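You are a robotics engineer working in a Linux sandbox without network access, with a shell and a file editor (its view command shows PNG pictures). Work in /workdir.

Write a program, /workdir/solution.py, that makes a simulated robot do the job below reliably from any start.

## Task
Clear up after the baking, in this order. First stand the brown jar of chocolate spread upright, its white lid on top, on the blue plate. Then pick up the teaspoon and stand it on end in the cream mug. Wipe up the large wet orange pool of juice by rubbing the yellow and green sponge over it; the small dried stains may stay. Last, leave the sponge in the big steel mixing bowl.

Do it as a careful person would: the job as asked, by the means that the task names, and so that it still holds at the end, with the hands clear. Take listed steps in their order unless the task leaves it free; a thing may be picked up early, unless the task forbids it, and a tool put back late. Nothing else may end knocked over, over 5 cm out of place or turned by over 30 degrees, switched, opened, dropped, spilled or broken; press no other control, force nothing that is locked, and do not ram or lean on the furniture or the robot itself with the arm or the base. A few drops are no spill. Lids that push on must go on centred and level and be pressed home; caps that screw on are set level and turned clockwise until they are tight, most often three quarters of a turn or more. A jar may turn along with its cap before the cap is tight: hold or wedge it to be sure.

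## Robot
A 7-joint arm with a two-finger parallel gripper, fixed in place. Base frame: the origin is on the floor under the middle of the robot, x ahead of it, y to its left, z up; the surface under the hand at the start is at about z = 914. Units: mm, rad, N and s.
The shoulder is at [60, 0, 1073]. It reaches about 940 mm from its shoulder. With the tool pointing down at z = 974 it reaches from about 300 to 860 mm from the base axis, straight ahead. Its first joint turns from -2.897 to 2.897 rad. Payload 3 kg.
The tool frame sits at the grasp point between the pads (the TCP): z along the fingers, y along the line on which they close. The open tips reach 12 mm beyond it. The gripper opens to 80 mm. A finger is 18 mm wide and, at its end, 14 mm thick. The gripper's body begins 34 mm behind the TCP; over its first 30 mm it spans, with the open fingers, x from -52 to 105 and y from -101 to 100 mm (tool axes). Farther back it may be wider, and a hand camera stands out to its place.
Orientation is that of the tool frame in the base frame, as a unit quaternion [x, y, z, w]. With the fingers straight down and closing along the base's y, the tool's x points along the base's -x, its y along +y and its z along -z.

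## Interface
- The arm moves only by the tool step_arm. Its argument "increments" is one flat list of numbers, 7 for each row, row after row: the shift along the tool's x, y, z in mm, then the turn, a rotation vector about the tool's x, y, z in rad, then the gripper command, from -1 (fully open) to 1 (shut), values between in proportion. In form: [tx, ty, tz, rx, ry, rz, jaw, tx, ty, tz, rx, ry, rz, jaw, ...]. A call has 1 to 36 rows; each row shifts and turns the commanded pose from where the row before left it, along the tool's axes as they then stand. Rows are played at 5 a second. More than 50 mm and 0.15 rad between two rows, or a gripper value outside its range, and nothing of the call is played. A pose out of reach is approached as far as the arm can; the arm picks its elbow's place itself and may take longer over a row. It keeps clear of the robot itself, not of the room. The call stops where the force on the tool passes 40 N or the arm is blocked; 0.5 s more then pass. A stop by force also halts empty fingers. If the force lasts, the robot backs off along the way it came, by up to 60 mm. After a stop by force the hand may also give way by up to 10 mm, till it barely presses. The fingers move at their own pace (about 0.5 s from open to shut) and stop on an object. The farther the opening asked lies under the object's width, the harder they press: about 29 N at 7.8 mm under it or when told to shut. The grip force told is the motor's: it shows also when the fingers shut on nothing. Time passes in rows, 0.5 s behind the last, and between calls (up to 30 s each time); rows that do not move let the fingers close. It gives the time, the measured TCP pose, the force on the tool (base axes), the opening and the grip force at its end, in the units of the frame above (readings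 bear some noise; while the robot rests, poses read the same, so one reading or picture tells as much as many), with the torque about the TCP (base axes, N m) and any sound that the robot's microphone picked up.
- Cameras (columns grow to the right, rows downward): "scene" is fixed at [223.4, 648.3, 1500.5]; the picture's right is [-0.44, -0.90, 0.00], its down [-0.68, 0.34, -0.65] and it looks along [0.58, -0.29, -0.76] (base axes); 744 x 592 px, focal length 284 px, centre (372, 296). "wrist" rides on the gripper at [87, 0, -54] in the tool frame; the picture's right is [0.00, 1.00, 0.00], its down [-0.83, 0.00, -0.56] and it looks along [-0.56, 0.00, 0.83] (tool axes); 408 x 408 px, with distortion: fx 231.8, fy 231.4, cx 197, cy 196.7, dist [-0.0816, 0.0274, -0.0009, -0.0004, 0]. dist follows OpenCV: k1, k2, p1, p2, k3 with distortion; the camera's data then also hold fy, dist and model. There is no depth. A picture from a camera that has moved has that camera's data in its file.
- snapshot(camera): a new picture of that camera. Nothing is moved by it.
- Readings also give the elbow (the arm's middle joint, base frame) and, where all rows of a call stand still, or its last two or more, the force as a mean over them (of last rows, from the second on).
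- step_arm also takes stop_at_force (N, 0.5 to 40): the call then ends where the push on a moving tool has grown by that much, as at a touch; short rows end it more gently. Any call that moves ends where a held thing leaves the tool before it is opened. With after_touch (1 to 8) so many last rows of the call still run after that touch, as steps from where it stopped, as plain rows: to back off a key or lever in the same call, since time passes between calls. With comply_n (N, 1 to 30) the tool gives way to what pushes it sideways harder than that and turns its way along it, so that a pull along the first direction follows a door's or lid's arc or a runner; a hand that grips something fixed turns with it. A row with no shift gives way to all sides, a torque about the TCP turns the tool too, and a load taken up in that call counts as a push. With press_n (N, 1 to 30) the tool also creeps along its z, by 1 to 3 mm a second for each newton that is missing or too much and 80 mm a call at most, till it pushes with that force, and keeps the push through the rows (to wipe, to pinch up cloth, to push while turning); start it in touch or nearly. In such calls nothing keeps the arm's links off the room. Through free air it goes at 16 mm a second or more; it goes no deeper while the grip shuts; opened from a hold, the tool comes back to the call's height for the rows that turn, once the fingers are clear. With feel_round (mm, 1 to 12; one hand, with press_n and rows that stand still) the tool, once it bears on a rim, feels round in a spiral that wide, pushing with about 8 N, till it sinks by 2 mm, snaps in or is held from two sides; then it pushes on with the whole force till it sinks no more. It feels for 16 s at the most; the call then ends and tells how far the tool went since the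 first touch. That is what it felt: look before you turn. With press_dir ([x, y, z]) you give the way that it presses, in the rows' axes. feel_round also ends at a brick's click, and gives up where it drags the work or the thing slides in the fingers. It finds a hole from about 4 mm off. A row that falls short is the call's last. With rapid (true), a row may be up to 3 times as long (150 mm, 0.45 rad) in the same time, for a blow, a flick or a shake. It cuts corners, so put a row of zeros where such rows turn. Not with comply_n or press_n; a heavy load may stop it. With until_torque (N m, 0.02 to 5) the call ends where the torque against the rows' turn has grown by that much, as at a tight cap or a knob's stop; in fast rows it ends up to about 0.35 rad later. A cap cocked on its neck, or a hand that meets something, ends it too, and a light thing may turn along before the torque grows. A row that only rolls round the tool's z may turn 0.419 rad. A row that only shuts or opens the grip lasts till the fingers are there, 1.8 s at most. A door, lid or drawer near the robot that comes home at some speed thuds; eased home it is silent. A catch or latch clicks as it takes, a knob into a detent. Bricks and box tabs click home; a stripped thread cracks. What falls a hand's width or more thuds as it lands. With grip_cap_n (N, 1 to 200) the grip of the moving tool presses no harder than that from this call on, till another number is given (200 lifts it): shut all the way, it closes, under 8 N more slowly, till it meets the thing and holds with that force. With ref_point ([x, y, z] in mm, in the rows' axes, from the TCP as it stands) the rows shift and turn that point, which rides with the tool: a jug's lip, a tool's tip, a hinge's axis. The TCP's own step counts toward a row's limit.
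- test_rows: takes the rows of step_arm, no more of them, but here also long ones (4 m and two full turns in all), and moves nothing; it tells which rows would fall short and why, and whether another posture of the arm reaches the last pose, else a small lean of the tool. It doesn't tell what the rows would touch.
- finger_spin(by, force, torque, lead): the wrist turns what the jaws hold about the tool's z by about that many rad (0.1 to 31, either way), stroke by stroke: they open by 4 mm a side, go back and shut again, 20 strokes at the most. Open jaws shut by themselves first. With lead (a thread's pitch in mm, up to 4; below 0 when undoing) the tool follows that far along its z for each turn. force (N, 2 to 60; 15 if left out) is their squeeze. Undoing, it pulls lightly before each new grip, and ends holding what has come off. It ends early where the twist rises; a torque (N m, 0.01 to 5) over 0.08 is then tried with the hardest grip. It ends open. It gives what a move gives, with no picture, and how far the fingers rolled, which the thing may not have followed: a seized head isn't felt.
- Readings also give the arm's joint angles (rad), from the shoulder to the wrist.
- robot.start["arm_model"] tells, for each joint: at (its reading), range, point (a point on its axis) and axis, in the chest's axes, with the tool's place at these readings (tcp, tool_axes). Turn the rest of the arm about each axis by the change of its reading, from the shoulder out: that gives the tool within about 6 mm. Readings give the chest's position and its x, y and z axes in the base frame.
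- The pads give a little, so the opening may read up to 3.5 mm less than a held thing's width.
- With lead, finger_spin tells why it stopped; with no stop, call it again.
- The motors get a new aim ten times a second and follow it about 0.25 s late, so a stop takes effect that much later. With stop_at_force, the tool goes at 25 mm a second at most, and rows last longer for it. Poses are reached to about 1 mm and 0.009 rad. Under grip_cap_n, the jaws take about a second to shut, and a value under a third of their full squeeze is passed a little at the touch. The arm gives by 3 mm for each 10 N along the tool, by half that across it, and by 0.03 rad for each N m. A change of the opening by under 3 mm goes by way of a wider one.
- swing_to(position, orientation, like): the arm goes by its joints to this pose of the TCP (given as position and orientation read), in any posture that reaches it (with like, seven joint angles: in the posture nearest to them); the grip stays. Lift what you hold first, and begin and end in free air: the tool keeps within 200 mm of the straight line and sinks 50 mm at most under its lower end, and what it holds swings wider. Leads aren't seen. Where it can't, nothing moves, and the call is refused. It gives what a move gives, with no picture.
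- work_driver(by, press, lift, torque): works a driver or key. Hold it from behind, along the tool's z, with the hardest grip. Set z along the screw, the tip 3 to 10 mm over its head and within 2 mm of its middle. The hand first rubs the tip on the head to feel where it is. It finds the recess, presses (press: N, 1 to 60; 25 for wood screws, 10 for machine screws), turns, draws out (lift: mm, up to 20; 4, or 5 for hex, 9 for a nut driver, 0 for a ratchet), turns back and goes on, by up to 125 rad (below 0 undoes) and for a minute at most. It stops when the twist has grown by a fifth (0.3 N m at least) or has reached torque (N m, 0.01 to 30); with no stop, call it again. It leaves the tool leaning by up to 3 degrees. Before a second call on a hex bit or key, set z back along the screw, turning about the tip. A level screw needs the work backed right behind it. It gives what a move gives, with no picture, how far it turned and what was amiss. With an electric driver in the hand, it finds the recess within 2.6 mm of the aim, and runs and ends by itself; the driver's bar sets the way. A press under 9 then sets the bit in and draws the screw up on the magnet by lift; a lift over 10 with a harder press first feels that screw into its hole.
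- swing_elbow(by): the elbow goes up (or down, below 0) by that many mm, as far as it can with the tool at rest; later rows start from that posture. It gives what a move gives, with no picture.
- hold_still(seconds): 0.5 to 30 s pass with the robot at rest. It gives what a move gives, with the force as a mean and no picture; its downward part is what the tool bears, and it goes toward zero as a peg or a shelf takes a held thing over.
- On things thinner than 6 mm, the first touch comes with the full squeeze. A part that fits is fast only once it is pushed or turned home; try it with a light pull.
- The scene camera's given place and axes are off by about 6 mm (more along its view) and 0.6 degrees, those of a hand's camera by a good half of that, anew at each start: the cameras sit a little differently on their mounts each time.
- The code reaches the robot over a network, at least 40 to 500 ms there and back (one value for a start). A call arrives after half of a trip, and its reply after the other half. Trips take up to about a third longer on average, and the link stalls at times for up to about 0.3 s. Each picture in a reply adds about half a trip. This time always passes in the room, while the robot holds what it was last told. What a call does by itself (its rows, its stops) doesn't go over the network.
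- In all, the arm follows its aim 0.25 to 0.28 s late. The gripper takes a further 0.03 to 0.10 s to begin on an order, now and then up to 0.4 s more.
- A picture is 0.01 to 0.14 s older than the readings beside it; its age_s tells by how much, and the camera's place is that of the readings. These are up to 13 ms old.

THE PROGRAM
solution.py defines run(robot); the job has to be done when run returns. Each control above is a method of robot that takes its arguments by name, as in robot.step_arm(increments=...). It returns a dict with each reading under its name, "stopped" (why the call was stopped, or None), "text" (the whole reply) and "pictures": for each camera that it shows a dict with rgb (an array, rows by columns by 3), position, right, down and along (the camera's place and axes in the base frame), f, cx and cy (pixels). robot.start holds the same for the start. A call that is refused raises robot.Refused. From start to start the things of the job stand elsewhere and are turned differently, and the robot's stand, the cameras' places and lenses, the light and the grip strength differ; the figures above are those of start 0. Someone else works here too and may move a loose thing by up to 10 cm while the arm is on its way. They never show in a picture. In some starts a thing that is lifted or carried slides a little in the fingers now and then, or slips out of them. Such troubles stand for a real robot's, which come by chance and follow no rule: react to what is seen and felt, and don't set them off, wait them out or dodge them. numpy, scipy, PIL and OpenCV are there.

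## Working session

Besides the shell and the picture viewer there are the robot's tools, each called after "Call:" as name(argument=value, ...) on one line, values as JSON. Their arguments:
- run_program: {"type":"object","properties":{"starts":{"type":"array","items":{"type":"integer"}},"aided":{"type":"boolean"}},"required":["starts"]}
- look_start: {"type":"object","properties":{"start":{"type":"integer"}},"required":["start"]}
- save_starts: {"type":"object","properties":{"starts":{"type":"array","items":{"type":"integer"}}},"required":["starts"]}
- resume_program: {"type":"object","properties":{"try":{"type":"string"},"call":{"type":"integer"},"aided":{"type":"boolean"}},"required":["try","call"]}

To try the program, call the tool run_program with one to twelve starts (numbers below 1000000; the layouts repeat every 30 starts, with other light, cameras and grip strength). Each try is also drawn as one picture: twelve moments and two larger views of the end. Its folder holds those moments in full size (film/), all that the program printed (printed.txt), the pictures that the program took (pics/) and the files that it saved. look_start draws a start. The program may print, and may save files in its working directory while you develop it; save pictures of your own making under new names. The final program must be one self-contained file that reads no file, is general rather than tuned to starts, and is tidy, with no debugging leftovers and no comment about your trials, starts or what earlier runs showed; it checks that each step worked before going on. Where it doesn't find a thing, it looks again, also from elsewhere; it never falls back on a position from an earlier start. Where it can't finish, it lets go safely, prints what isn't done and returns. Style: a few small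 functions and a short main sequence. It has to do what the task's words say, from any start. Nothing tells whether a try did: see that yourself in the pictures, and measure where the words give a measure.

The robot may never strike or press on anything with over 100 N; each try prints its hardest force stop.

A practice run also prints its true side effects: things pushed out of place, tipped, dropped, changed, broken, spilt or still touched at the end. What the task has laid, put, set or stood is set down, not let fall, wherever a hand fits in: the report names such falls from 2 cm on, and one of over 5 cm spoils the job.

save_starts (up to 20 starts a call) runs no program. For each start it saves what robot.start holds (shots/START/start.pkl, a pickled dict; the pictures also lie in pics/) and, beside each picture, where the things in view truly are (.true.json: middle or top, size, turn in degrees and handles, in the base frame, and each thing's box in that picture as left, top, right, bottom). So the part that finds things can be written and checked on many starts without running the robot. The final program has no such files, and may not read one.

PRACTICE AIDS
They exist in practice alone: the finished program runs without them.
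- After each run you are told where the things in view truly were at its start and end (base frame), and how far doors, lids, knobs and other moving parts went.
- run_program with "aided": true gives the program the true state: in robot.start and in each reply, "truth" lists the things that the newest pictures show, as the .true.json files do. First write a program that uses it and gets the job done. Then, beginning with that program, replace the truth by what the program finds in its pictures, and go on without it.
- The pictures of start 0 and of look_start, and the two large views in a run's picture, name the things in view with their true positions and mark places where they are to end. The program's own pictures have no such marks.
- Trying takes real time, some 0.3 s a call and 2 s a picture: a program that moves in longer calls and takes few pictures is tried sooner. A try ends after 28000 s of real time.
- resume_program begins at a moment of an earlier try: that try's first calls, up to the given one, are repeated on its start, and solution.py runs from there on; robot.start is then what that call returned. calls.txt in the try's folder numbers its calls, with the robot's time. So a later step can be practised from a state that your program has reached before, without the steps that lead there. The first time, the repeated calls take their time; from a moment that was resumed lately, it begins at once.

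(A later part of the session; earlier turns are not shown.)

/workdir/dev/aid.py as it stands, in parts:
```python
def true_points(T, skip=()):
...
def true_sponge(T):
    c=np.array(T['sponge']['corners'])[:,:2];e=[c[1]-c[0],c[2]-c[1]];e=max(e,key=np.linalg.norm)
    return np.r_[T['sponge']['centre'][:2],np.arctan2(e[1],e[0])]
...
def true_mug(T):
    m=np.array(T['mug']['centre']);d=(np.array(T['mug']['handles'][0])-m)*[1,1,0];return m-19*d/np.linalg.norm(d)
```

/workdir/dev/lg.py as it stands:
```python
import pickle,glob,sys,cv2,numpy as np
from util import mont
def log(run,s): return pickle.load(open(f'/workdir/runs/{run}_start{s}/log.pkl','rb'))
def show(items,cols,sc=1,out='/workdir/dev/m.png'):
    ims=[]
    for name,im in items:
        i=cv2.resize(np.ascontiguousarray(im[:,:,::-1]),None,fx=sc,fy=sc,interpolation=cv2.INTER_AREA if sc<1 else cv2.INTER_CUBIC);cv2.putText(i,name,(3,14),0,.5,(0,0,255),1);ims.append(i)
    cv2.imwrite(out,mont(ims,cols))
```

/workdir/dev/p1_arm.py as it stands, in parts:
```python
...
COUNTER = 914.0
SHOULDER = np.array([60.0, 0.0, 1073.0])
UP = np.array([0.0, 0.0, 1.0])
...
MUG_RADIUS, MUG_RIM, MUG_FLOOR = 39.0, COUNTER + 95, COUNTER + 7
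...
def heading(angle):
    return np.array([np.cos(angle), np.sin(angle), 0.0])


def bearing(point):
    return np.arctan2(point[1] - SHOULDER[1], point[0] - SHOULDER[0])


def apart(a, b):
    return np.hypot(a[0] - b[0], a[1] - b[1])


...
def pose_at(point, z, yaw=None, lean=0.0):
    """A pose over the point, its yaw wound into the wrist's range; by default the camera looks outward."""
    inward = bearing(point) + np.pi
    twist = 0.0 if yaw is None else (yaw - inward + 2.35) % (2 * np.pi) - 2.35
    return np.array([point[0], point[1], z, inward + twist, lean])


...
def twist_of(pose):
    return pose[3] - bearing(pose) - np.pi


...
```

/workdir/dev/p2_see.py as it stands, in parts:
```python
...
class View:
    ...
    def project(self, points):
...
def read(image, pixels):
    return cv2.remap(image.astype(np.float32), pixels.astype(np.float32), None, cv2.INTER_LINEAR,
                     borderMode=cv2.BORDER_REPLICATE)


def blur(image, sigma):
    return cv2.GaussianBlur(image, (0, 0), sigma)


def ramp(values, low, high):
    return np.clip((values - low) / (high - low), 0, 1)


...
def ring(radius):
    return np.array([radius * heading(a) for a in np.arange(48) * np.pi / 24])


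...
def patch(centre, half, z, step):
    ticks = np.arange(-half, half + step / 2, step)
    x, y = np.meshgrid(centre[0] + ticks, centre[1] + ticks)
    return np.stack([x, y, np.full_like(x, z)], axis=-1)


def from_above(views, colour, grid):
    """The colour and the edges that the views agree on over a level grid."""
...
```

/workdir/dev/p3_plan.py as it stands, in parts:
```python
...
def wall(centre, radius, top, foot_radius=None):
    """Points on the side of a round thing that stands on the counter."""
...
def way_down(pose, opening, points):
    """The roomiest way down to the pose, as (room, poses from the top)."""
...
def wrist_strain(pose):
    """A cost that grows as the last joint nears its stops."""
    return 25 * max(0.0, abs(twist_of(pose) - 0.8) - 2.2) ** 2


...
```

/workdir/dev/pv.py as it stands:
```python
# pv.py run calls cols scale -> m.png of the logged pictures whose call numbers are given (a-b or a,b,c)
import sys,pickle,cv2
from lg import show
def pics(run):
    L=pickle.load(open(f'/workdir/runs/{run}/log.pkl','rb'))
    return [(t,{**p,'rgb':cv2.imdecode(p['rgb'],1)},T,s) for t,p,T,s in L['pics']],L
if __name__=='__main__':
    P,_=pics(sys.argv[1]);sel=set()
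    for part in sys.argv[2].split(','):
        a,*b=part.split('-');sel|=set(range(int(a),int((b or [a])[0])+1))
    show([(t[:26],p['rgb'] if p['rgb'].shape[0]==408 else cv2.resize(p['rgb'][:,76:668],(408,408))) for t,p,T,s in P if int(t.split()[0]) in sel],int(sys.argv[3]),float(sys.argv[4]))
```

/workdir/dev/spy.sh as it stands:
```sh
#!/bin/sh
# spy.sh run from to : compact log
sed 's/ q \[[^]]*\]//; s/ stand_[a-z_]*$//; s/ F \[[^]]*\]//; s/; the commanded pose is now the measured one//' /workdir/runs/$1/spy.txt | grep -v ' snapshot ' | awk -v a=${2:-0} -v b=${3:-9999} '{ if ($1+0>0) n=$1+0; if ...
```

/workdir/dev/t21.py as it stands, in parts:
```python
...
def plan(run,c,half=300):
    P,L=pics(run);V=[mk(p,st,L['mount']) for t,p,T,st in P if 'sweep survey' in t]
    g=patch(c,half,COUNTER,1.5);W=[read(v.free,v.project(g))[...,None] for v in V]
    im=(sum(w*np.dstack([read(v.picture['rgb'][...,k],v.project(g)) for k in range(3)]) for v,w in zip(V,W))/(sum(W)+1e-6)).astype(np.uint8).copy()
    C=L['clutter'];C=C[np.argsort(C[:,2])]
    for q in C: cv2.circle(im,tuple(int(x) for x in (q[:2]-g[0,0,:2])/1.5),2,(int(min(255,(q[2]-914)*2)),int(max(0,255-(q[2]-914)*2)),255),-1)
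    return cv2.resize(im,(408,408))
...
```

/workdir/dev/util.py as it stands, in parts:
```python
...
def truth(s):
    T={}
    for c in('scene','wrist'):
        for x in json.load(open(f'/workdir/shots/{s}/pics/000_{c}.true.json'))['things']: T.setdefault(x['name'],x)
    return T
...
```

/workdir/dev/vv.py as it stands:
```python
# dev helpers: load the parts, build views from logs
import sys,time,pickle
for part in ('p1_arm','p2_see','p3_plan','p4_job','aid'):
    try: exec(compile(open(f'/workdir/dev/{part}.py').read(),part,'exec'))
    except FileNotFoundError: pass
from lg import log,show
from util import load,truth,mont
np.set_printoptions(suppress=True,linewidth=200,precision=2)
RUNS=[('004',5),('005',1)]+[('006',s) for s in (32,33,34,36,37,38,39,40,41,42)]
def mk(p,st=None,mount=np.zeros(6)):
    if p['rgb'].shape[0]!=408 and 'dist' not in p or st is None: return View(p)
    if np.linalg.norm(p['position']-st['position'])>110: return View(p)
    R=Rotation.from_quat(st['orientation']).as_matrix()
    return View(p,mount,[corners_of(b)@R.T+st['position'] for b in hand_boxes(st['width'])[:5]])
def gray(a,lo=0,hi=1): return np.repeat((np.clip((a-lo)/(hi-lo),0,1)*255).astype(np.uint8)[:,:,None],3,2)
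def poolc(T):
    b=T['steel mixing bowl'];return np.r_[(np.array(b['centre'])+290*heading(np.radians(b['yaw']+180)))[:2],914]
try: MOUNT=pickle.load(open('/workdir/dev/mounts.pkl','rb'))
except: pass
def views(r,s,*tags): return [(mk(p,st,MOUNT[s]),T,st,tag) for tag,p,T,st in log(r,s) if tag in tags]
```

```bash
cd /workdir; grep -h -B3 -A3 "left the tool" runs/010_start117/spy.txt runs/010_start116/spy.txt | sed 's/ q \[[^]]*\]//' | cut -c1-200 | head -70; for r in runs/010_*; do grep -h "grip hold_sponge" $r/spy.txt | sed 's/.* w \([0-9.]* [0-9.]*\) .*/\1/' | tr '\n' ';'; echo $r; done
```

```text
90 snapshot wrist  @ look reach_for hold_sponge wipe_pool
   # match sponge off [0. 0.] score 0.88
91 step_ 145.5 [388, 506, 938] F [-0.5, 0.9, 0.3] w 79.9 0.0 @ feel hold_sponge wipe_pool
92 step_ 146.9 [388, 506, 938] F [-0.1, -0.7, 1.4] w 40.5 6.2 stopped in row 3: the held thing left the tool; the commanded pose is now the measured one @ grip hold_sponge wipe_pool
93 step_ 147.8 [388, 506, 938] F [-0.1, 0.0, 0.7] w 41.0 5.6 stopped in row 2: the held thing left the tool; the commanded pose is now the measured one @ grip hold_sponge wipe_pool
94 step_ 148.7 [388, 506, 942] F [0.9, 0.2, 2.1] w 33.9 9.3 stopped in row 2: the held thing left the tool; the commanded pose is now the measured one @ move back_out lift hold_sponge wipe_pool
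   # TROUBLE the arm stopped on its way (stopped in row 2: the held thing left the tool; the commanded pose is now the measured one)
95 step_ 149.6 [387, 506, 939] F [-0.1, -0.4, -0.3] w 41.0 6.4 stopped in row 2: the held thing left the tool; the commanded pose is now the measured one @ feel let_go
96 step_ 150.8 [387, 506, 939] F [0.5, 0.7, 0.9] w 79.7 0.2 @ grip release let_go
97 step_ 152.7 [387, 505, 1044] F [0.2, 0.4, 0.0] w 79.7 0.0 @ move back_out let_go
98 step_ 155.2 [293, 358, 1227] F [0.1, -0.6, 0.0] w 79.7 0.0 @ move travel find hold_sponge wipe_pool
--
   # match sponge off [ 1.5 -1.5] score 0.89
111 step_ 175.6 [387, 507, 938] F [-0.2, -0.5, 0.1] w 79.7 0.1 @ feel hold_sponge wipe_pool
112 step_ 176.8 [387, 507, 937] F [0.5, -0.6, 2.1] w 36.9 8.9 @ grip hold_sponge wipe_pool
113 step_ 178.2 [386, 506, 993] F [-0.1, -0.1, -0.5] w 40.5 6.0 stopped in row 5: the held thing left the tool; the commanded pose is now the measured one @ move back_out lift hold_sponge wipe_pool
   # TROUBLE the arm stopped on its way (stopped in row 5: the held thing left the tool; the commanded pose is now the measured one)
114 step_ 179.2 [387, 508, 986] F [-0.2, -0.2, 0.1] w 37.6 8.0 @ feel let_go
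115 step_ 180.9 [387, 508, 961] F [-0.1, 0.0, -0.4] w 37.6 7.8 @ feel let_go
116 step_ 182.7 [388, 506, 937] F [-0.2, 0.5, 2.1] w 37.7 8.1 @ feel let_go
--
374 snapshot wrist  @ look reach_for hold_sponge wipe_pool
   # match sponge off [-1.5 -1.5] score 0.90
375 step_ 609.3 [371, 384, 936] F [0.0, 0.6, 0.8] w 79.7 0.1 @ feel hold_sponge wipe_pool
376 step_ 610.7 [371, 386, 937] F [-0.2, -0.4, 0.7] w 38.5 8.1 stopped in row 3: the held thing left the tool; the commanded pose is now the measured one @ grip hold_sponge wipe_pool
377 step_ 611.9 [371, 386, 937] F [0.8, 0.6, 0.4] w 38.5 7.6 stopped in row 3: the held thing left the tool; the commanded pose is now the measured one @ grip hold_sponge wipe_pool
378 step_ 613.1 [371, 384, 983] F [-1.6, -1.5, -0.1] w 38.5 7.6 stopped in row 4: the held thing left the tool; the commanded pose is now the measured one @ move back_out lift hold_sponge wipe_pool
   # TROUBLE the arm stopped on its way (stopped in row 4: the held thing left the tool; the commanded pose is now the measured one)
379 step_ 614.4 [371, 386, 972] F [0.0, -1.0, 0.4] w 38.5 7.2 stopped in row 4: the held thing left the tool; the commanded pose is now the measured one @ feel let_go
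380 step_ 615.6 [371, 386, 972] F [-0.1, -0.2, -0.2] w 80.0 0.1 @ grip release let_go
381 step_ 617.1 [371, 384, 1048] F [-0.1, 0.4, 0.0] w 80.0 0.0 @ move back_out let_go
382 step_ 619.3 [373, 382, 1212] F [-0.5, 0.2, 0.4] w 80.0 0.1 @ move travel find hold_sponge wipe_pool
--
   # match sponge off [-1.5 -1.5] score 0.89
391 step_ 630.5 [373, 387, 936] F [0.9, -0.1, 0.3] w 80.0 0.1 @ feel hold_sponge wipe_pool
392 step_ 631.6 [373, 386, 937] F [-0.1, 1.0, 0.5] w 36.1 8.1 @ grip hold_sponge wipe_pool
393 step_ 634.0 [374, 386, 1045] F [0.7, 0.8, 1.0] w 38.7 7.8 stopped in row 6: the held thing left the tool; the commanded pose is now the measured one @ move back_out lift hold_sponge wipe_pool
   # TROUBLE the arm stopped on its way (stopped in row 6: the held thing left the tool; the commanded pose is now the measured one)
394 step_ 635.2 [373, 386, 1037] F [-0.4, 0.1, 0.2] w 38.9 6.8 stopped in row 4: the held thing left the tool; the commanded pose is now the measured one @ feel let_go
395 step_ 636.4 [373, 386, 1037] F [1.1, 0.1, -0.1] w 80.1 0.0 heard: thud @ grip release let_go
396 step_ 637.1 [373, 386, 1046] F [-0.2, -0.4, -0.1] w 80.1 0.1 @ move back_out let_go
397 step_ 639.3 [374, 384, 1215] F [-0.6, -0.1, -0.9] w 80.1 0.1 @ move travel find hold_sponge wipe_pool
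--
405 snapshot wrist  @ look reach_for hold_sponge wipe_pool
   # match sponge off [-1.5  0. ] score 0.90
406 step_ 650.2 [378, 394, 936] F [-0.1, 0.2, 0.1] w 80.1 0.0 @ feel hold_sponge wipe_pool
407 step_ 651.7 [377, 394, 937] F [0.0, -0.4, 0.5] w 39.0 7.4 stopped in row 3: the held thing left the tool; the commanded pose is now the measured one @ grip hold_sponge wipe_pool
408 step_ 653.4 [377, 394, 938] F [-0.3, -0.9, 1.1] w 37.6 9.4 @ grip hold_sponge wipe_pool
409 step_ 655.7 [377, 394, 1046] F [0.6, 0.7, -0.7] w 36.8 8.5 @ move back_out lift hold_sponge wipe_pool
410 step_ 658.1 [336, 343, 1214] F [-1.2, -0.3, 0.9] w 38.5 7.8 stopped in row 7: the held thing left the tool; the commanded pose is now the measured one @ move travel rub wipe_pool
   # TROUBLE the arm stopped on its way (stopped in row 7: the held thing left the tool; the commanded pose is now the measured one)
411 step_ 659.2 [338, 344, 1211] F [0.2, -0.7, -1.0] w 38.9 7.3 stopped in row 3: the held thing left the tool; the commanded pose is now the measured one @ move travel let_go
   # TROUBLE the arm stopped on its way (stopped in row 3: the held thing left the tool; the commanded pose is now the measured one)
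412 step_ 660.7 [336, 342, 1212] F [-0.6, -2.8, -0.3] w 38.9 7.2 stopped in row 3: the held thing left the tool; the commanded pose is now the measured one @ move travel rub wipe_pool
   # TROUBLE the arm stopped on its way (stopped in row 3: the held thing left the tool; the commanded pose is now the measured one)
413 step_ 661.9 [338, 343, 1211] F [0.5, 1.2, -1.3] w 39.0 7.4 stopped in row 4: the held thing left the tool; the commanded pose is now the measured one @ move travel let_go
   # TROUBLE the arm stopped on its way (stopped in row 4: the held thing left the tool; the commanded pose is now the measured one)
414 step_ 663.1 [338, 343, 1212] F [-0.3, 0.4, -0.1] w 39.0 7.4 stopped in row 2: the held thing left the tool; the commanded pose is now the measured one @ move travel rub wipe_pool
   # TROUBLE the arm stopped on its way (stopped in row 2: the held thing left the tool; the commanded pose is now the measured one)
415 step_ 664.4 [342, 348, 1205] F [0.7, 1.1, -2.3] w 39.0 7.3 stopped in row 4: the held thing left the tool; the commanded pose is now the measured one @ move travel let_go
   # TROUBLE the arm stopped on its way (stopped in row 4: the held thing left the tool; the commanded pose is now the measured one)
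416 step_ 665.5 [341, 348, 1208] F [0.2, -0.3, -0.2] w 39.0 6.7 stopped in row 2: the held thing left the tool; the commanded pose is now the measured one @ move travel rub wipe_pool
   # TROUBLE the arm stopped on its way (stopped in row 2: the held thing left the tool; the commanded pose is now the measured one)
417 step_ 666.7 [343, 349, 1205] F [1.0, -0.1, -0.6] w 39.0 7.2 stopped in row 4: the held thing left the tool; the commanded pose is now the measured one @ move travel let_go
   # TROUBLE the arm stopped on its way (stopped in row 4: the held thing left the tool; the commanded pose is now the measured one)
418 step_ 667.9 [342, 349, 1206] F [-0.3, -0.5, -0.7] w 39.0 7.2 stopped in row 2: the held thing left the tool; the commanded pose is now the measured one @ move travel rub wipe_pool
   # TROUBLE the arm stopped on its way (stopped in row 2: the held thing left the tool; the commanded pose is now the measured one)
419 step_ 669.0 [342, 350, 1207] F [0.7, 1.4, -1.0] w 39.0 7.5 stopped in row 3: the held thing left the tool; the commanded pose is now the measured one @ move travel let_go
   # TROUBLE the arm stopped on its way (stopped in row 3: the held thing left the tool; the commanded pose is now the measured one)
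420 step_ 670.3 [342, 349, 1205] F [-1.3, 0.6, -0.5] w 39.0 7.8 stopped in row 3: the held thing left the tool; the commanded pose is now the measured one @ move travel rub wipe_pool
38.8 8.0;runs/010_start101
37.6 8.2;runs/010_start109
37.4 7.6;runs/010_start110
38.7 7.9;runs/010_start111
runs/010_start112
runs/010_start113
39.2 7.4;38.1 8.2;runs/010_start114
runs/010_start115
38.5 8.1;38.5 7.6;36.1 8.1;39.0 7.4;37.6 9.4;runs/010_start116
40.5 6.2;41.0 5.6;36.9 8.9;35.6 8.5;runs/010_start117
runs/010_start118
37.3 8.3;37.3 8.2;37.1 8.4;40.5 6.9;37.7 7.3;runs/010_start39
```

```bash
cd /workdir/dev
cat > t22.py <<'E'
from vv import *
from pv import pics
import glob,os
out=[]
def plan(run,half=420):
    P,L=pics(run);V=[mk(p,st,L['mount']) for t,p,T,st in P if 'sweep survey' in t][:5]
    if not V: return None
    c=np.mean([v.position for v in V],axis=0);c=SHOULDER+560*heading(bearing(c))
    g=patch(c,half,COUNTER,3);W=[read(v.free,v.project(g))[...,None] for v in V]
    im=(sum(w*np.dstack([read(v.picture['rgb'][...,k],v.project(g)) for k in range(3)]) for v,w in zip(V,W))/(sum(W)+1e-6)).astype(np.uint8).copy()
    def bare(top): return ramp(-np.abs(top.light),-0.4,-0.25)*ramp(-np.hypot(top.red,top.yellow),-0.12,-0.07)
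    col,edge=from_above(V,bare,g)
    m=(col>0.85)&(np.abs(edge)<0.3)
    d=ndimage.distance_transform_edt(np.pad(m,1))[1:-1,1:-1]*3
    im2=im.copy();im2[~m]=(im2[~m]*[1,.3,.3]).astype(np.uint8)
    ok=np.abs(np.hypot(*(g-SHOULDER).T[:2]).T-500)<170
    k=np.unravel_index((d*ok).argmax(),d.shape);cv2.circle(im2,(int(k[1]),int(k[0])),int(d[k]/3),(0,160,0),2)
    return im2
for r in sorted(glob.glob('/workdir/runs/009*')+glob.glob('/workdir/runs/010*')):
    im=plan(os.path.basename(r))
    if im is not None: out.append((os.path.basename(r),im))
show(out,5,1)
E
python3 t22.py
```

```text
(no output)
```

View /workdir/dev/m.png

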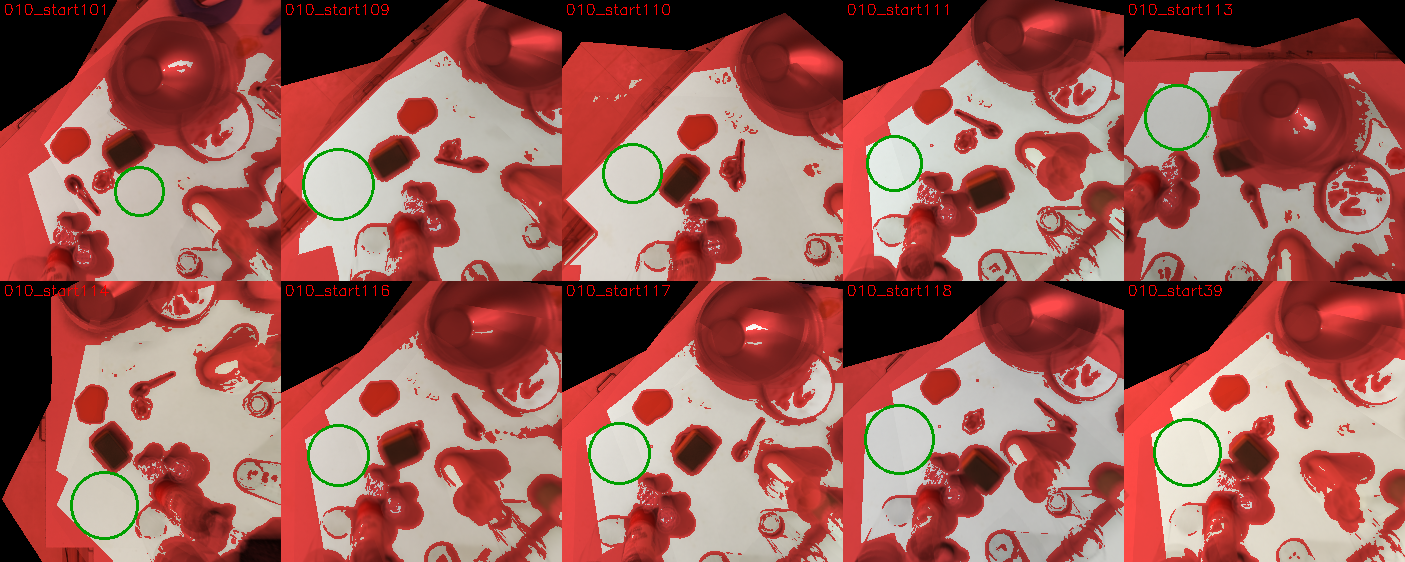

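```bash
cd /workdir/dev; cat > t23.py <<'E'
from vv import *
from pv import pics
def opts(sponge,points):
    res={}
    for opening in (80,72):
      for lean in (0,.25,-.25,.5,-.5):
        for along in (0,15,28):
          best=-99
          for flip,sg in product((0,np.pi),{1,-1 if along else 1}):
            pose = pose_at(np.r_[sponge[:2], 0] + sg*along * heading(sponge[2]), COUNTER + 22, sponge[2] + flip, lean)
            if wrist_strain(pose)<5: best=max(best,way_down(pose,opening,points)[0])
          res[opening,lean,along]=best
    return res
for s in range(30):
    T=truth(s)
    if not all(n in T for n in('mug','sponge','steel mixing bowl')): print('skip',s);continue
    r=opts(true_sponge(T),true_points(T,['sponge']))
    if r[80,0,0]<12: print(s,'reach %.0f'%apart(true_sponge(T),SHOULDER),' | '.join(f'{o} {l}: '+' '.join('%.0f'%r[o,l,a] for a in(0,15,28)) for o in(80,72) for l in(0,.25,-.25,.5,-.5) if o==80 or l==0))
P,L=pics('010_start118');print(L['places'])
r=opts(L['places']['sponge'],L['clutter']);print(' | '.join(f'{o} {l}: '+' '.join('%.0f'%r[o,l,a] for a in(0,15,28)) for o in(80,72) for l in(0,.25,-.25,.5,-.5)))
show([(t[:20],p['rgb']) for t,p,T,st in P if 'hold_sponge' in t][:3],3,1.1)
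E
python3 t23.py; ./spy.sh 010_start118 98 112
```

```text
5 reach 577 80 0: 5 18 31 | 80 0.25: 19 29 20 | 80 -0.25: 0 8 14 | 80 0.5: 16 21 14 | 80 -0.5: -27 -23 -20 | 72 0: 5 18 31
9 reach 605 80 0: 0 2 8 | 80 0.25: 0 2 5 | 80 -0.25: 0 2 5 | 80 0.5: 0 0 0 | 80 -0.5: 0 0 0 | 72 0: 0 6 10
19 reach 565 80 0: 11 11 12 | 80 0.25: 8 14 17 | 80 -0.25: 11 14 17 | 80 0.5: 6 17 24 | 80 -0.5: 11 17 24 | 72 0: 11 11 12
28 reach 674 80 0: 0 0 0 | 80 0.25: 0 0 0 | 80 -0.25: 0 0 0 | 80 0.5: 0 0 0 | 80 -0.5: 0 0 0 | 72 0: 0 0 0
{'plate': array([617.6, -53.4,   0. ]), 'jar': array([617.6, -51.9,   0. ]), 'bowl': array([420. , 177.5,   0. ]), 'sponge': array([314.5 , 625.  ,   0.73]), 'spoon': array([432.34, 570.65,   0.  ]), 'mug': array([432.34, 570.65,   0.  ]), 'pool': array([192.34, 386.65,   0.  ])}
80 0: 8 10 16 | 80 0.25: 9 11 21 | 80 -0.25: 9 11 21 | 80 0.5: 9 13 7 | 80 -0.5: 9 13 7 | 72 0: 12 14 16 | 72 0.25: 13 14 23 | 72 -0.25: 13 14 23 | 72 0.5: 13 16 9 | 72 -0.5: 13 16 9
99 step_ 165.0 [336, 610, 1213] w 29.6 0.0 @ move travel find spoon_in_mug
   # locate mug n=1 [432.34 570.65   0.  ] score 0.77 err 3
   # handle_score score 0.65
101 step_ 167.7 [194, 386, 1214] w 29.6 0.0 @ move travel find wipe_pool
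   # locate pool n=1 [192.34 386.65   0.  ] score 0.74 
   # wet_spots area 7340
103 step_ 170.2 [310, 612, 1214] w 29.6 0.0 @ move travel find hold_sponge wipe_pool
   # locate sponge n=1 [314.5  625.     0.73] score 0.83 err 1
   # sponge_grips 4 (array([303.32, 615.  , 936.  ,   3.87,  -0.25]), 1)
105 step_ 172.1 [309, 611, 1213] w 80.2 0.1 @ grip reach_for hold_sponge wipe_pool
106 step_ 175.5 [279, 657, 1048] w 80.2 0.1 @ move travel reach_for hold_sponge wipe_pool
   # locate sponge n=1 [313.  623.5   0.7] score 0.92 err 1
108 step_ 178.1 [276, 657, 1015] w 80.2 0.1 @ feel reach_for hold_sponge wipe_pool
109 step_ 180.5 [290, 634, 986] w 80.2 0.0 @ feel reach_for hold_sponge wipe_pool
110 step_ 182.8 [299, 621, 971] w 80.2 0.0 TOUCH @ feel reach_for hold_sponge wipe_pool
   # TROUBLE the hand met something over the sponge
111 step_arm REFUSED -1.005 is not a number from -1 to 1 @ grip release let_go
112 step_arm REFUSED -1.005 is not a number from -1 to 1 @ move travel find hold_sponge wipe_pool
```

View /workdir/dev/m.png

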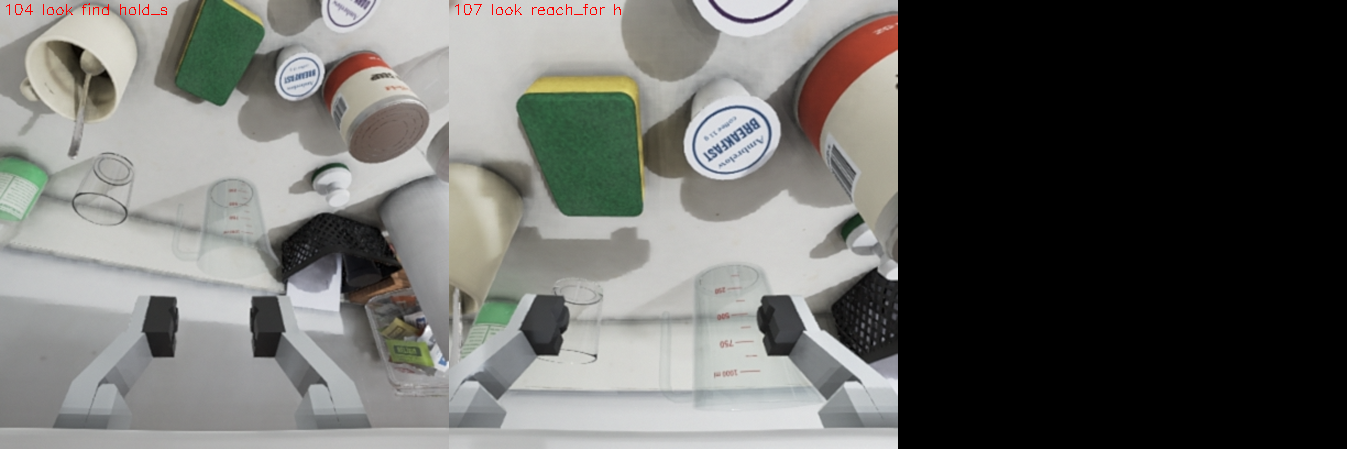

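```bash
cd /workdir/dev; cat > t24.py <<'E'
from vv import *
from pv import pics
import glob,os
out=[]
for r in sorted(glob.glob('/workdir/runs/010*')):
    P,L=pics(os.path.basename(r))
    if L['clutter'] is None: continue
    T=[T for t,p,T,st in P if 'sweep survey' in t][4]
    b=T['steel mixing bowl'];a=np.radians(b['yaw']+90);c=np.array(b['centre'][:2])
    V=[mk(p,st,L['mount']) for t,p,T,st in P if 'sweep survey' in t][:5]
    u,v=np.meshgrid(np.arange(70,300,.8),np.arange(400,630,.8))
    g=np.dstack([c[0]+u*np.cos(a)-v*np.sin(a),c[1]+u*np.sin(a)+v*np.cos(a),np.full_like(u,959)])
    W=[read(x.free,x.project(g))[...,None] for x in V]
    im=(sum(w*np.dstack([read(x.picture['rgb'][...,k],x.project(g)) for k in range(3)]) for x,w in zip(V,W))/(sum(W)+1e-6)).astype(np.uint8).copy()
    C=L['clutter'];C=C[np.argsort(C[:,2])];d=C[:,:2]-c;U=d@heading(a)[:2];Vv=d@heading(a+np.pi/2)[:2]
    for x,y,z in zip(U,Vv,C[:,2]):
        if z>940: cv2.circle(im,(int((x-70)/.8),int((y-400)/.8)),2,(0,0,255) if z<950 else (0,200,0) if z<970 else (255,160,0) if z<1010 else (255,0,0),-1)
    for x,y,rr in((145,476,26),(220,476,26),(210,561,37)): cv2.circle(im,(int((x-70)/.8),int((y-400)/.8)),int(rr/.8),(0,0,0),1)
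    out.append((os.path.basename(r),im))
show(out,5,1)
E
python3 t24.py
```

```text
(no output)
```

View /workdir/dev/m.png

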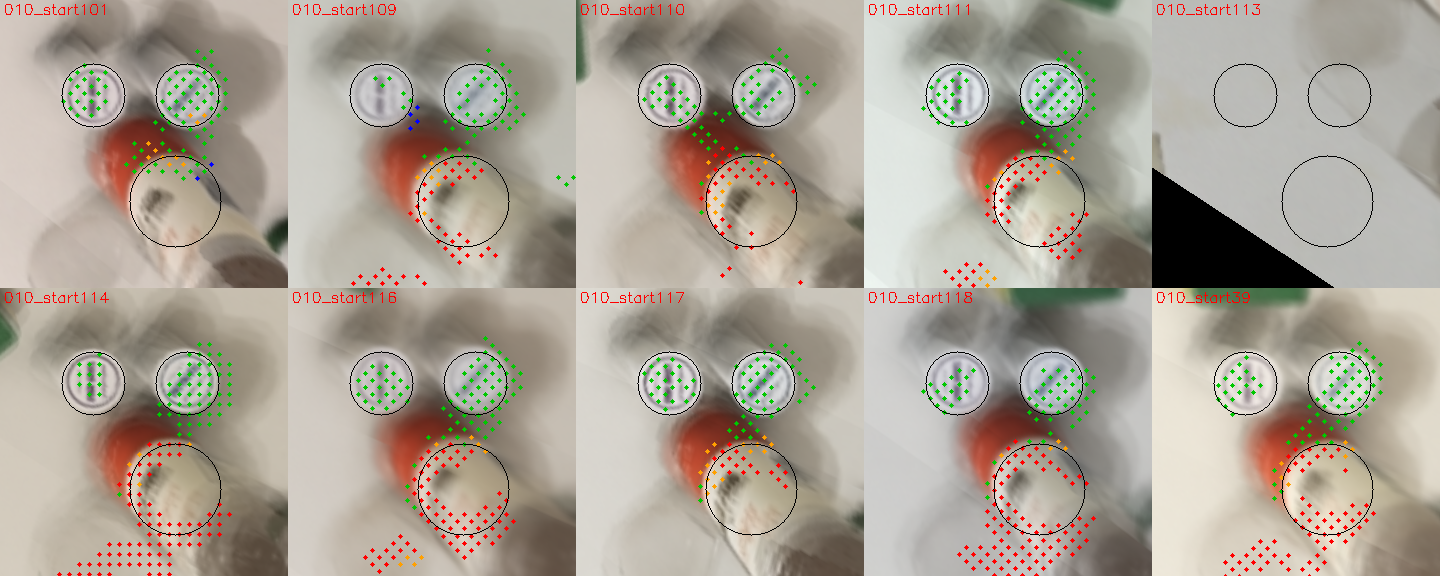

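```bash
cd /workdir/dev; cat > t25.py <<'E'
from vv import *
from pv import pics
import glob,os
def raw(views, centre):
    grids = np.array([patch(centre, 440, z, 4.0) for z in np.arange(COUNTER, COUNTER + 300, 8)])
    pixels = [view.project(grids) for view in views]
    details = [view.light - blur(view.light, 3) for view in views]
    scores = np.zeros(grids.shape[:3]);SEEN=[]
    for level in range(len(grids)):
        seen = np.array([read(view.free, spots[level]) for view, spots in zip(views, pixels)]);SEEN.append(seen)
        values = seen * [read(detail, spots[level]) for detail, spots in zip(details, pixels)]
        own = (values ** 2).sum(axis=0)
        shared = (values.sum(axis=0) ** 2 - own) / np.maximum(seen.sum(axis=0) - 1, 2.5)
        scores[level] = blur(shared, 1.8) / (blur(own, 1.8) + 4 * 0.012 ** 2)
    return grids,pixels,scores,np.array(SEEN)
def finish(grids,pixels,scores,SEEN,thr=.55,slack=.05,loss=1,dens=.2,weak=None,grow=0):
    def sol(thr,slack,loss):
        likely = scores > thr
        losses = np.zeros(grids.shape[:3])
        for spots in pixels:
            cells, best = tuple(np.clip(spots[likely] / 3, 0, 199).astype(int).T), np.zeros((200, 200))
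            np.maximum.at(best, cells, scores[likely])
            losses[likely] += scores[likely] <= best[cells] - slack
        return likely&(losses<=loss)
    solid=sol(thr,slack,loss)
    solid &= ndimage.uniform_filter(solid.astype(float), 3) > dens
    if weak: solid=ndimage.binary_dilation(solid,np.ones((1,3,3)),grow,sol(*weak))
    tops = np.where(solid, grids[..., 2], 0).max(axis=0)
    under = (grids[..., 2] <= tops) & (tops > COUNTER + 20)
    under &= ~ndimage.binary_erosion(under, iterations=2)
    return grids[:, ::2, ::2][under[:, ::2, ::2]]
VAR={'now':{},'thr.45':dict(thr=.45),'slack.12':dict(slack=.12),'dens.1':dict(dens=.1),'h1':dict(weak=(.35,.2,1),grow=3),'h2':dict(weak=(.3,.3,2),grow=3),'h3':dict(weak=(.4,.15,1),grow=5),'h4':dict(dens=.12,weak=(.35,.2,1),grow=3)}
R={k:[] for k in VAR}
for r in sorted(glob.glob('/workdir/runs/010*')):
    P,L=pics(os.path.basename(r))
    if L['clutter'] is None or '113' in r: continue
    T=[T for t,p,T,st in P if 'sweep survey' in t][4]
    b=T['steel mixing bowl'];a=np.radians(b['yaw']+90);c=np.array(b['centre'][:2])
    V=[mk(p,st,L['mount']) for t,p,T,st in P if 'sweep survey' in t][:5]
    cen=SHOULDER+640*heading(bearing(V[2].position));D=raw(V,cen)
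    cf=lambda u,v:np.r_[c+u*heading(a)[:2]+v*heading(a+np.pi/2)[:2],0]
    rims=[cf(u,v)+ring(rr)+z*UP for u,v,rr,z in((145,476,26,957),(220,476,26,957),(210,561,37,1022))]
    TP=cKDTree(true_points(T))
    for k,o in VAR.items():
        C=finish(*D,**o);t=cKDTree(C);d=C[:,:2]-c;U=d@heading(a)[:2];W=d@heading(a+np.pi/2)[:2]
        m=(U<300)&(U>-100)&(W>130)&(W<520);e=TP.query(C[m])[0]
        sp=true_sponge(T);mg=true_mug(T);keep=(np.linalg.norm(C[m][:,:2]-sp[:2],axis=1)>75)&(np.linalg.norm(C[m][:,:2]-mg[:2],axis=1)>53)&(np.hypot(U,W)[m]>144)
        R[k].append([np.percentile(t.query(x)[0],90) for x in rims]+[np.sum((e>14)&keep),np.sum((e>30)&keep)])
for k,v in R.items(): print(k,np.mean(v,0),np.max(v,0))
E
python3 t25.py
```

```text
now [18.24 13.96 29.02 92.56  0.  ] [ 28.05  17.39  82.86 132.     0.  ]
thr.45 [16.87 13.92 26.3  95.33  0.  ] [ 21.81  17.39  79.06 132.     0.  ]
slack.12 [ 13.24   8.49  24.74 153.89   9.67] [ 23.84  11.57  82.68 192.    28.  ]
dens.1 [ 16.63  13.11  26.22 104.     0.  ] [ 28.05  17.39  82.86 142.     0.  ]
h1 [  7.54   6.18  20.39 243.44  13.22] [ 11.47   9.03  74.33 332.    64.  ]
h2 [  6.64   5.45  19.   333.89  23.89] [ 11.47   6.32  73.87 472.    89.  ]
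h3 [  8.03   6.82  20.47 200.78  10.22] [ 11.22   9.03  74.33 292.    52.  ]
h4 [  7.35   6.18  19.63 252.33  19.  ] [ 11.47   9.03  74.33 332.    66.  ]
```

```bash
cd /workdir/dev; cat > t26.py <<'E'
from vv import *
for s in (28,9,5,19):
    T=truth(s);sp=true_sponge(T);P=np.vstack([true_points(T,['sponge']),wall(true_mug(T), MUG_RADIUS + 18, MUG_RIM + 45, 0)]);res=[]
    for opening,skew in((80,0),(70,0),(80,.3),(80,-.3)):
      for lean,along,flip,h in product((0,.3,-.3,.6,-.6),(0,15,-15,32,-32),(0,np.pi),(10,18)):
            tips = 12 * np.cos(lean) + 9 * abs(np.sin(lean))
            pose = pose_at(np.r_[sp[:2], 0] + along * heading(sp[2]), COUNTER + tips+h, sp[2] + flip+skew, lean)
            if wrist_strain(pose)<5: res.append((round(way_down(pose,opening,P)[0]),opening,skew,lean,along,round(twist_of(pose),1),h))
    res.sort(reverse=True);print(s,'mug',round(apart(sp,true_mug(T))));print(res[:8]);print('low',[r for r in res if r[-1]==10][:6]);print('direct',[r for r in res if r[-1]==10 and r[3]==0 and abs(r[4])<20][:3])
E
python3 t26.py | sed 's/np.float64//g'
```

```text
28 mug 127
[(12, 80, -0.3, 0.3, 0, (2.4), 18), (8, 80, -0.3, 0.6, -32, (2.4), 10), (7, 80, -0.3, 0.6, -32, (2.4), 18), (6, 80, -0.3, 0.6, -15, (2.4), 18), (5, 80, -0.3, 0.3, 0, (2.4), 10), (5, 80, -0.3, 0.3, -15, (2.4), 10), (4, 80, -0.3, 0.6, 0, (2.4), 18), (4, 80, -0.3, 0.3, -15, (2.4), 18)]
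low [(8, 80, -0.3, 0.6, -32, (2.4), 10), (5, 80, -0.3, 0.3, 0, (2.4), 10), (5, 80, -0.3, 0.3, -15, (2.4), 10), (3, 80, -0.3, -0.3, -15, (-0.8), 10), (2, 80, -0.3, -0.3, 0, (-0.8), 10), (1, 80, -0.3, 0.6, -15, (2.4), 10)]
direct [(0, 80, 0.3, 0, 15, (3.0), 10), (0, 80, 0.3, 0, 15, (-0.2), 10), (0, 80, 0.3, 0, 0, (3.0), 10)]
9 mug 214
[(13, 80, 0.3, 0.6, 32, (3.2), 18), (13, 80, 0.3, 0.3, 32, (3.2), 18), (13, 80, 0.3, 0.3, 32, (3.2), 10), (13, 80, 0.3, -0.3, 32, (0.0), 18), (13, 80, 0.3, -0.3, 32, (0.0), 10), (13, 80, 0.3, -0.6, 32, (0.0), 18), (12, 80, 0.3, 0.6, 32, (3.2), 10), (12, 80, 0.3, -0.6, 32, (0.0), 10)]
low [(13, 80, 0.3, 0.3, 32, (3.2), 10), (13, 80, 0.3, -0.3, 32, (0.0), 10), (12, 80, 0.3, 0.6, 32, (3.2), 10), (12, 80, 0.3, -0.6, 32, (0.0), 10), (10, 80, 0.3, 0, 32, (3.2), 10), (10, 80, 0.3, 0, 32, (0.0), 10)]
direct [(7, 80, -0.3, 0, -15, (2.6), 10), (7, 80, -0.3, 0, -15, (-0.6), 10), (6, 70, 0, 0, -15, (2.9), 10)]
5 mug 166
[(30, 80, -0.3, 0, -15, (0.1), 18), (27, 80, -0.3, 0, -15, (0.1), 10), (23, 80, -0.3, 0, -32, (0.1), 18), (23, 80, -0.3, 0, -32, (0.1), 10), (20, 80, -0.3, 0.3, 15, (0.1), 18), (19, 80, 0.3, 0, -15, (0.7), 18), (19, 80, 0.3, 0, -15, (0.7), 10), (19, 80, -0.3, -0.3, -32, (0.1), 18)]
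low [(27, 80, -0.3, 0, -15, (0.1), 10), (23, 80, -0.3, 0, -32, (0.1), 10), (19, 80, 0.3, 0, -15, (0.7), 10), (18, 80, 0, 0, -15, (0.4), 10), (18, 70, 0, 0, -15, (0.4), 10), (17, 80, -0.3, 0.3, 15, (0.1), 10)]
direct [(27, 80, -0.3, 0, -15, (0.1), 10), (19, 80, 0.3, 0, -15, (0.7), 10), (18, 80, 0, 0, -15, (0.4), 10)]
19 mug 396
[(56, 80, -0.3, -0.6, -32, (1.0), 18), (55, 80, -0.3, -0.6, -32, (1.0), 10), (47, 80, 0.3, 0.6, 32, (1.5), 18), (47, 80, 0.3, -0.6, 32, (-1.6), 18), (47, 80, -0.3, -0.3, -32, (1.0), 18), (45, 80, -0.3, -0.6, -15, (1.0), 18), (43, 80, 0.3, 0.6, 32, (1.5), 10), (43, 80, 0.3, -0.6, 32, (-1.6), 10)]
low [(55, 80, -0.3, -0.6, -32, (1.0), 10), (43, 80, 0.3, 0.6, 32, (1.5), 10), (43, 80, 0.3, -0.6, 32, (-1.6), 10), (43, 80, -0.3, -0.3, -32, (1.0), 10), (41, 80, -0.3, -0.6, -15, (1.0), 10), (32, 80, 0.3, 0.3, 32, (1.5), 10)]
direct [(18, 80, -0.3, 0, -15, (1.0), 10), (12, 80, 0.3, 0, 15, (1.6), 10), (12, 80, 0.3, 0, 15, (-1.6), 10)]
```

```bash
cd /workdir; grep -h " rub wipe" runs/010_start109/spy.txt runs/010_start110/spy.txt | cut -c1-150; sed -n 100,104p runs/010_start118/calls.txt | cut -c1-200
cd dev; cat > t27.py <<'E'
from vv import *
from pv import pics
P,L=pics('010_start109')
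show([(t[:20],p['rgb']) for t,p,T,st in P if 'wipe' in t or 'leave' in t],4,.8)
E
python3 t27.py
```

```text
98 step_ 164.1 [318, 359, 965] F [-0.5, -0.1, -0.7] w 37.6 8.3 q [1.0, -0.2, -0.1, 2.5, -0.0, 0.7, -0.8] @ move travel rub wipe_pool
99 step_ 167.1 [318, 359, 935] F [-0.5, -0.1, 1.0] w 37.6 7.8 q [1.0, -0.1, -0.1, 2.6, -0.0, 0.7, -0.8] TOUCH @ feel rub wipe_pool
100 step_ 173.9 [249, 402, 931] F [0.7, 0.9, 5.7] w 37.6 7.7 q [1.1, -0.1, 0.1, 2.6, 0.0, 0.6, -0.7] @ rub wipe_pool
101 step_ 175.2 [248, 401, 988] F [0.1, 0.0, 0.3] w 37.6 8.4 q [1.1, -0.2, 0.1, 2.5, 0.0, 0.8, -0.7] @ move rub wipe_pool
102 step_ 179.4 [364, 415, 962] F [-0.4, 0.2, -0.6] w 37.6 8.0 q [0.9, 0.1, 0.0, 2.3, -0.0, 0.8, -0.8] @ move travel rub wipe_pool
103 step_ 182.6 [363, 419, 934] F [-0.1, 1.0, 1.2] w 37.6 7.9 q [0.9, 0.1, 0.0, 2.3, -0.0, 0.7, -0.8] TOUCH @ feel rub wipe_pool
104 step_ 190.2 [328, 363, 930] F [-1.7, 2.0, 5.7] w 37.6 8.4 q [0.9, -0.1, 0.1, 2.5, 0.0, 0.7, -0.9] @ rub wipe_pool
105 step_ 191.5 [330, 361, 989] F [0.8, 0.1, -0.5] w 37.6 8.0 q [0.9, -0.2, 0.1, 2.5, 0.0, 0.8, -0.9] @ move rub wipe_pool
198 step_ 318.2 [72, 429, 1224] F [0.2, 0.2, 0.1] w 37.1 8.0 q [1.3, -0.4, 0.2, 2.1, 0.1, 1.5, -0.8] @ move travel rub wipe_pool
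199 swing 320.4 [130, 424, 1224] F [-0.1, -0.2, -0.6] w 37.1 7.9 q [1.4, -0.4, 0.0, 2.1, 0.0, 1.4, -1.8] @ swing travel rub wipe_pool
200 step_ 322.8 [138, 464, 965] F [-0.8, 0.2, 0.0] w 37.1 8.2 q [1.4, -0.1, 0.1, 2.5, 0.0, 0.8, -1.8] @ move travel rub wipe_pool
201 step_ 325.8 [136, 465, 935] F [-0.6, 0.4, 1.4] w 37.0 8.3 q [1.3, -0.0, 0.1, 2.5, 0.0, 0.7, -1.8] TOUCH @ feel rub wipe_pool
202 step_ 332.4 [68, 510, 931] F [0.8, 2.2, 6.1] w 37.0 8.8 q [1.4, 0.1, 0.2, 2.4, -0.0, 0.7, -1.6] @ rub wipe_pool
203 step_ 333.7 [67, 509, 989] F [-0.2, -0.9, -0.9] w 37.1 8.3 q [1.4, -0.0, 0.2, 2.3, -0.0, 0.8, -1.6] @ move rub wipe_pool
204 step_ 337.7 [182, 522, 963] F [0.4, -0.8, 0.4] w 37.1 7.7 q [1.2, 0.1, 0.2, 2.2, -0.0, 0.8, -1.8] @ move travel rub wipe_pool
205 step_ 340.7 [184, 523, 934] F [0.5, -0.3, 1.6] w 37.5 7.8 q [1.3, 0.2, 0.1, 2.2, -0.0, 0.7, -1.8] TOUCH @ feel rub wipe_pool
206 step_ 348.1 [146, 468, 930] F [-1.2, 1.9, 5.0] w 37.5 8.4 q [1.2, 0.0, 0.2, 2.5, 0.0, 0.7, -1.8] @ rub wipe_pool
207 step_ 349.4 [147, 467, 987] F [-0.3, 0.9, -0.5] w 37.5 8.0 q [1.2, -0.1, 0.2, 2.4, 0.0, 0.8, -1.8] @ move rub wipe_pool
100 165.1 s snapshot
101 167.7 s step_arm
102 167.9 s snapshot
103 170.2 s step_arm
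104 170.4 s snapshot
```

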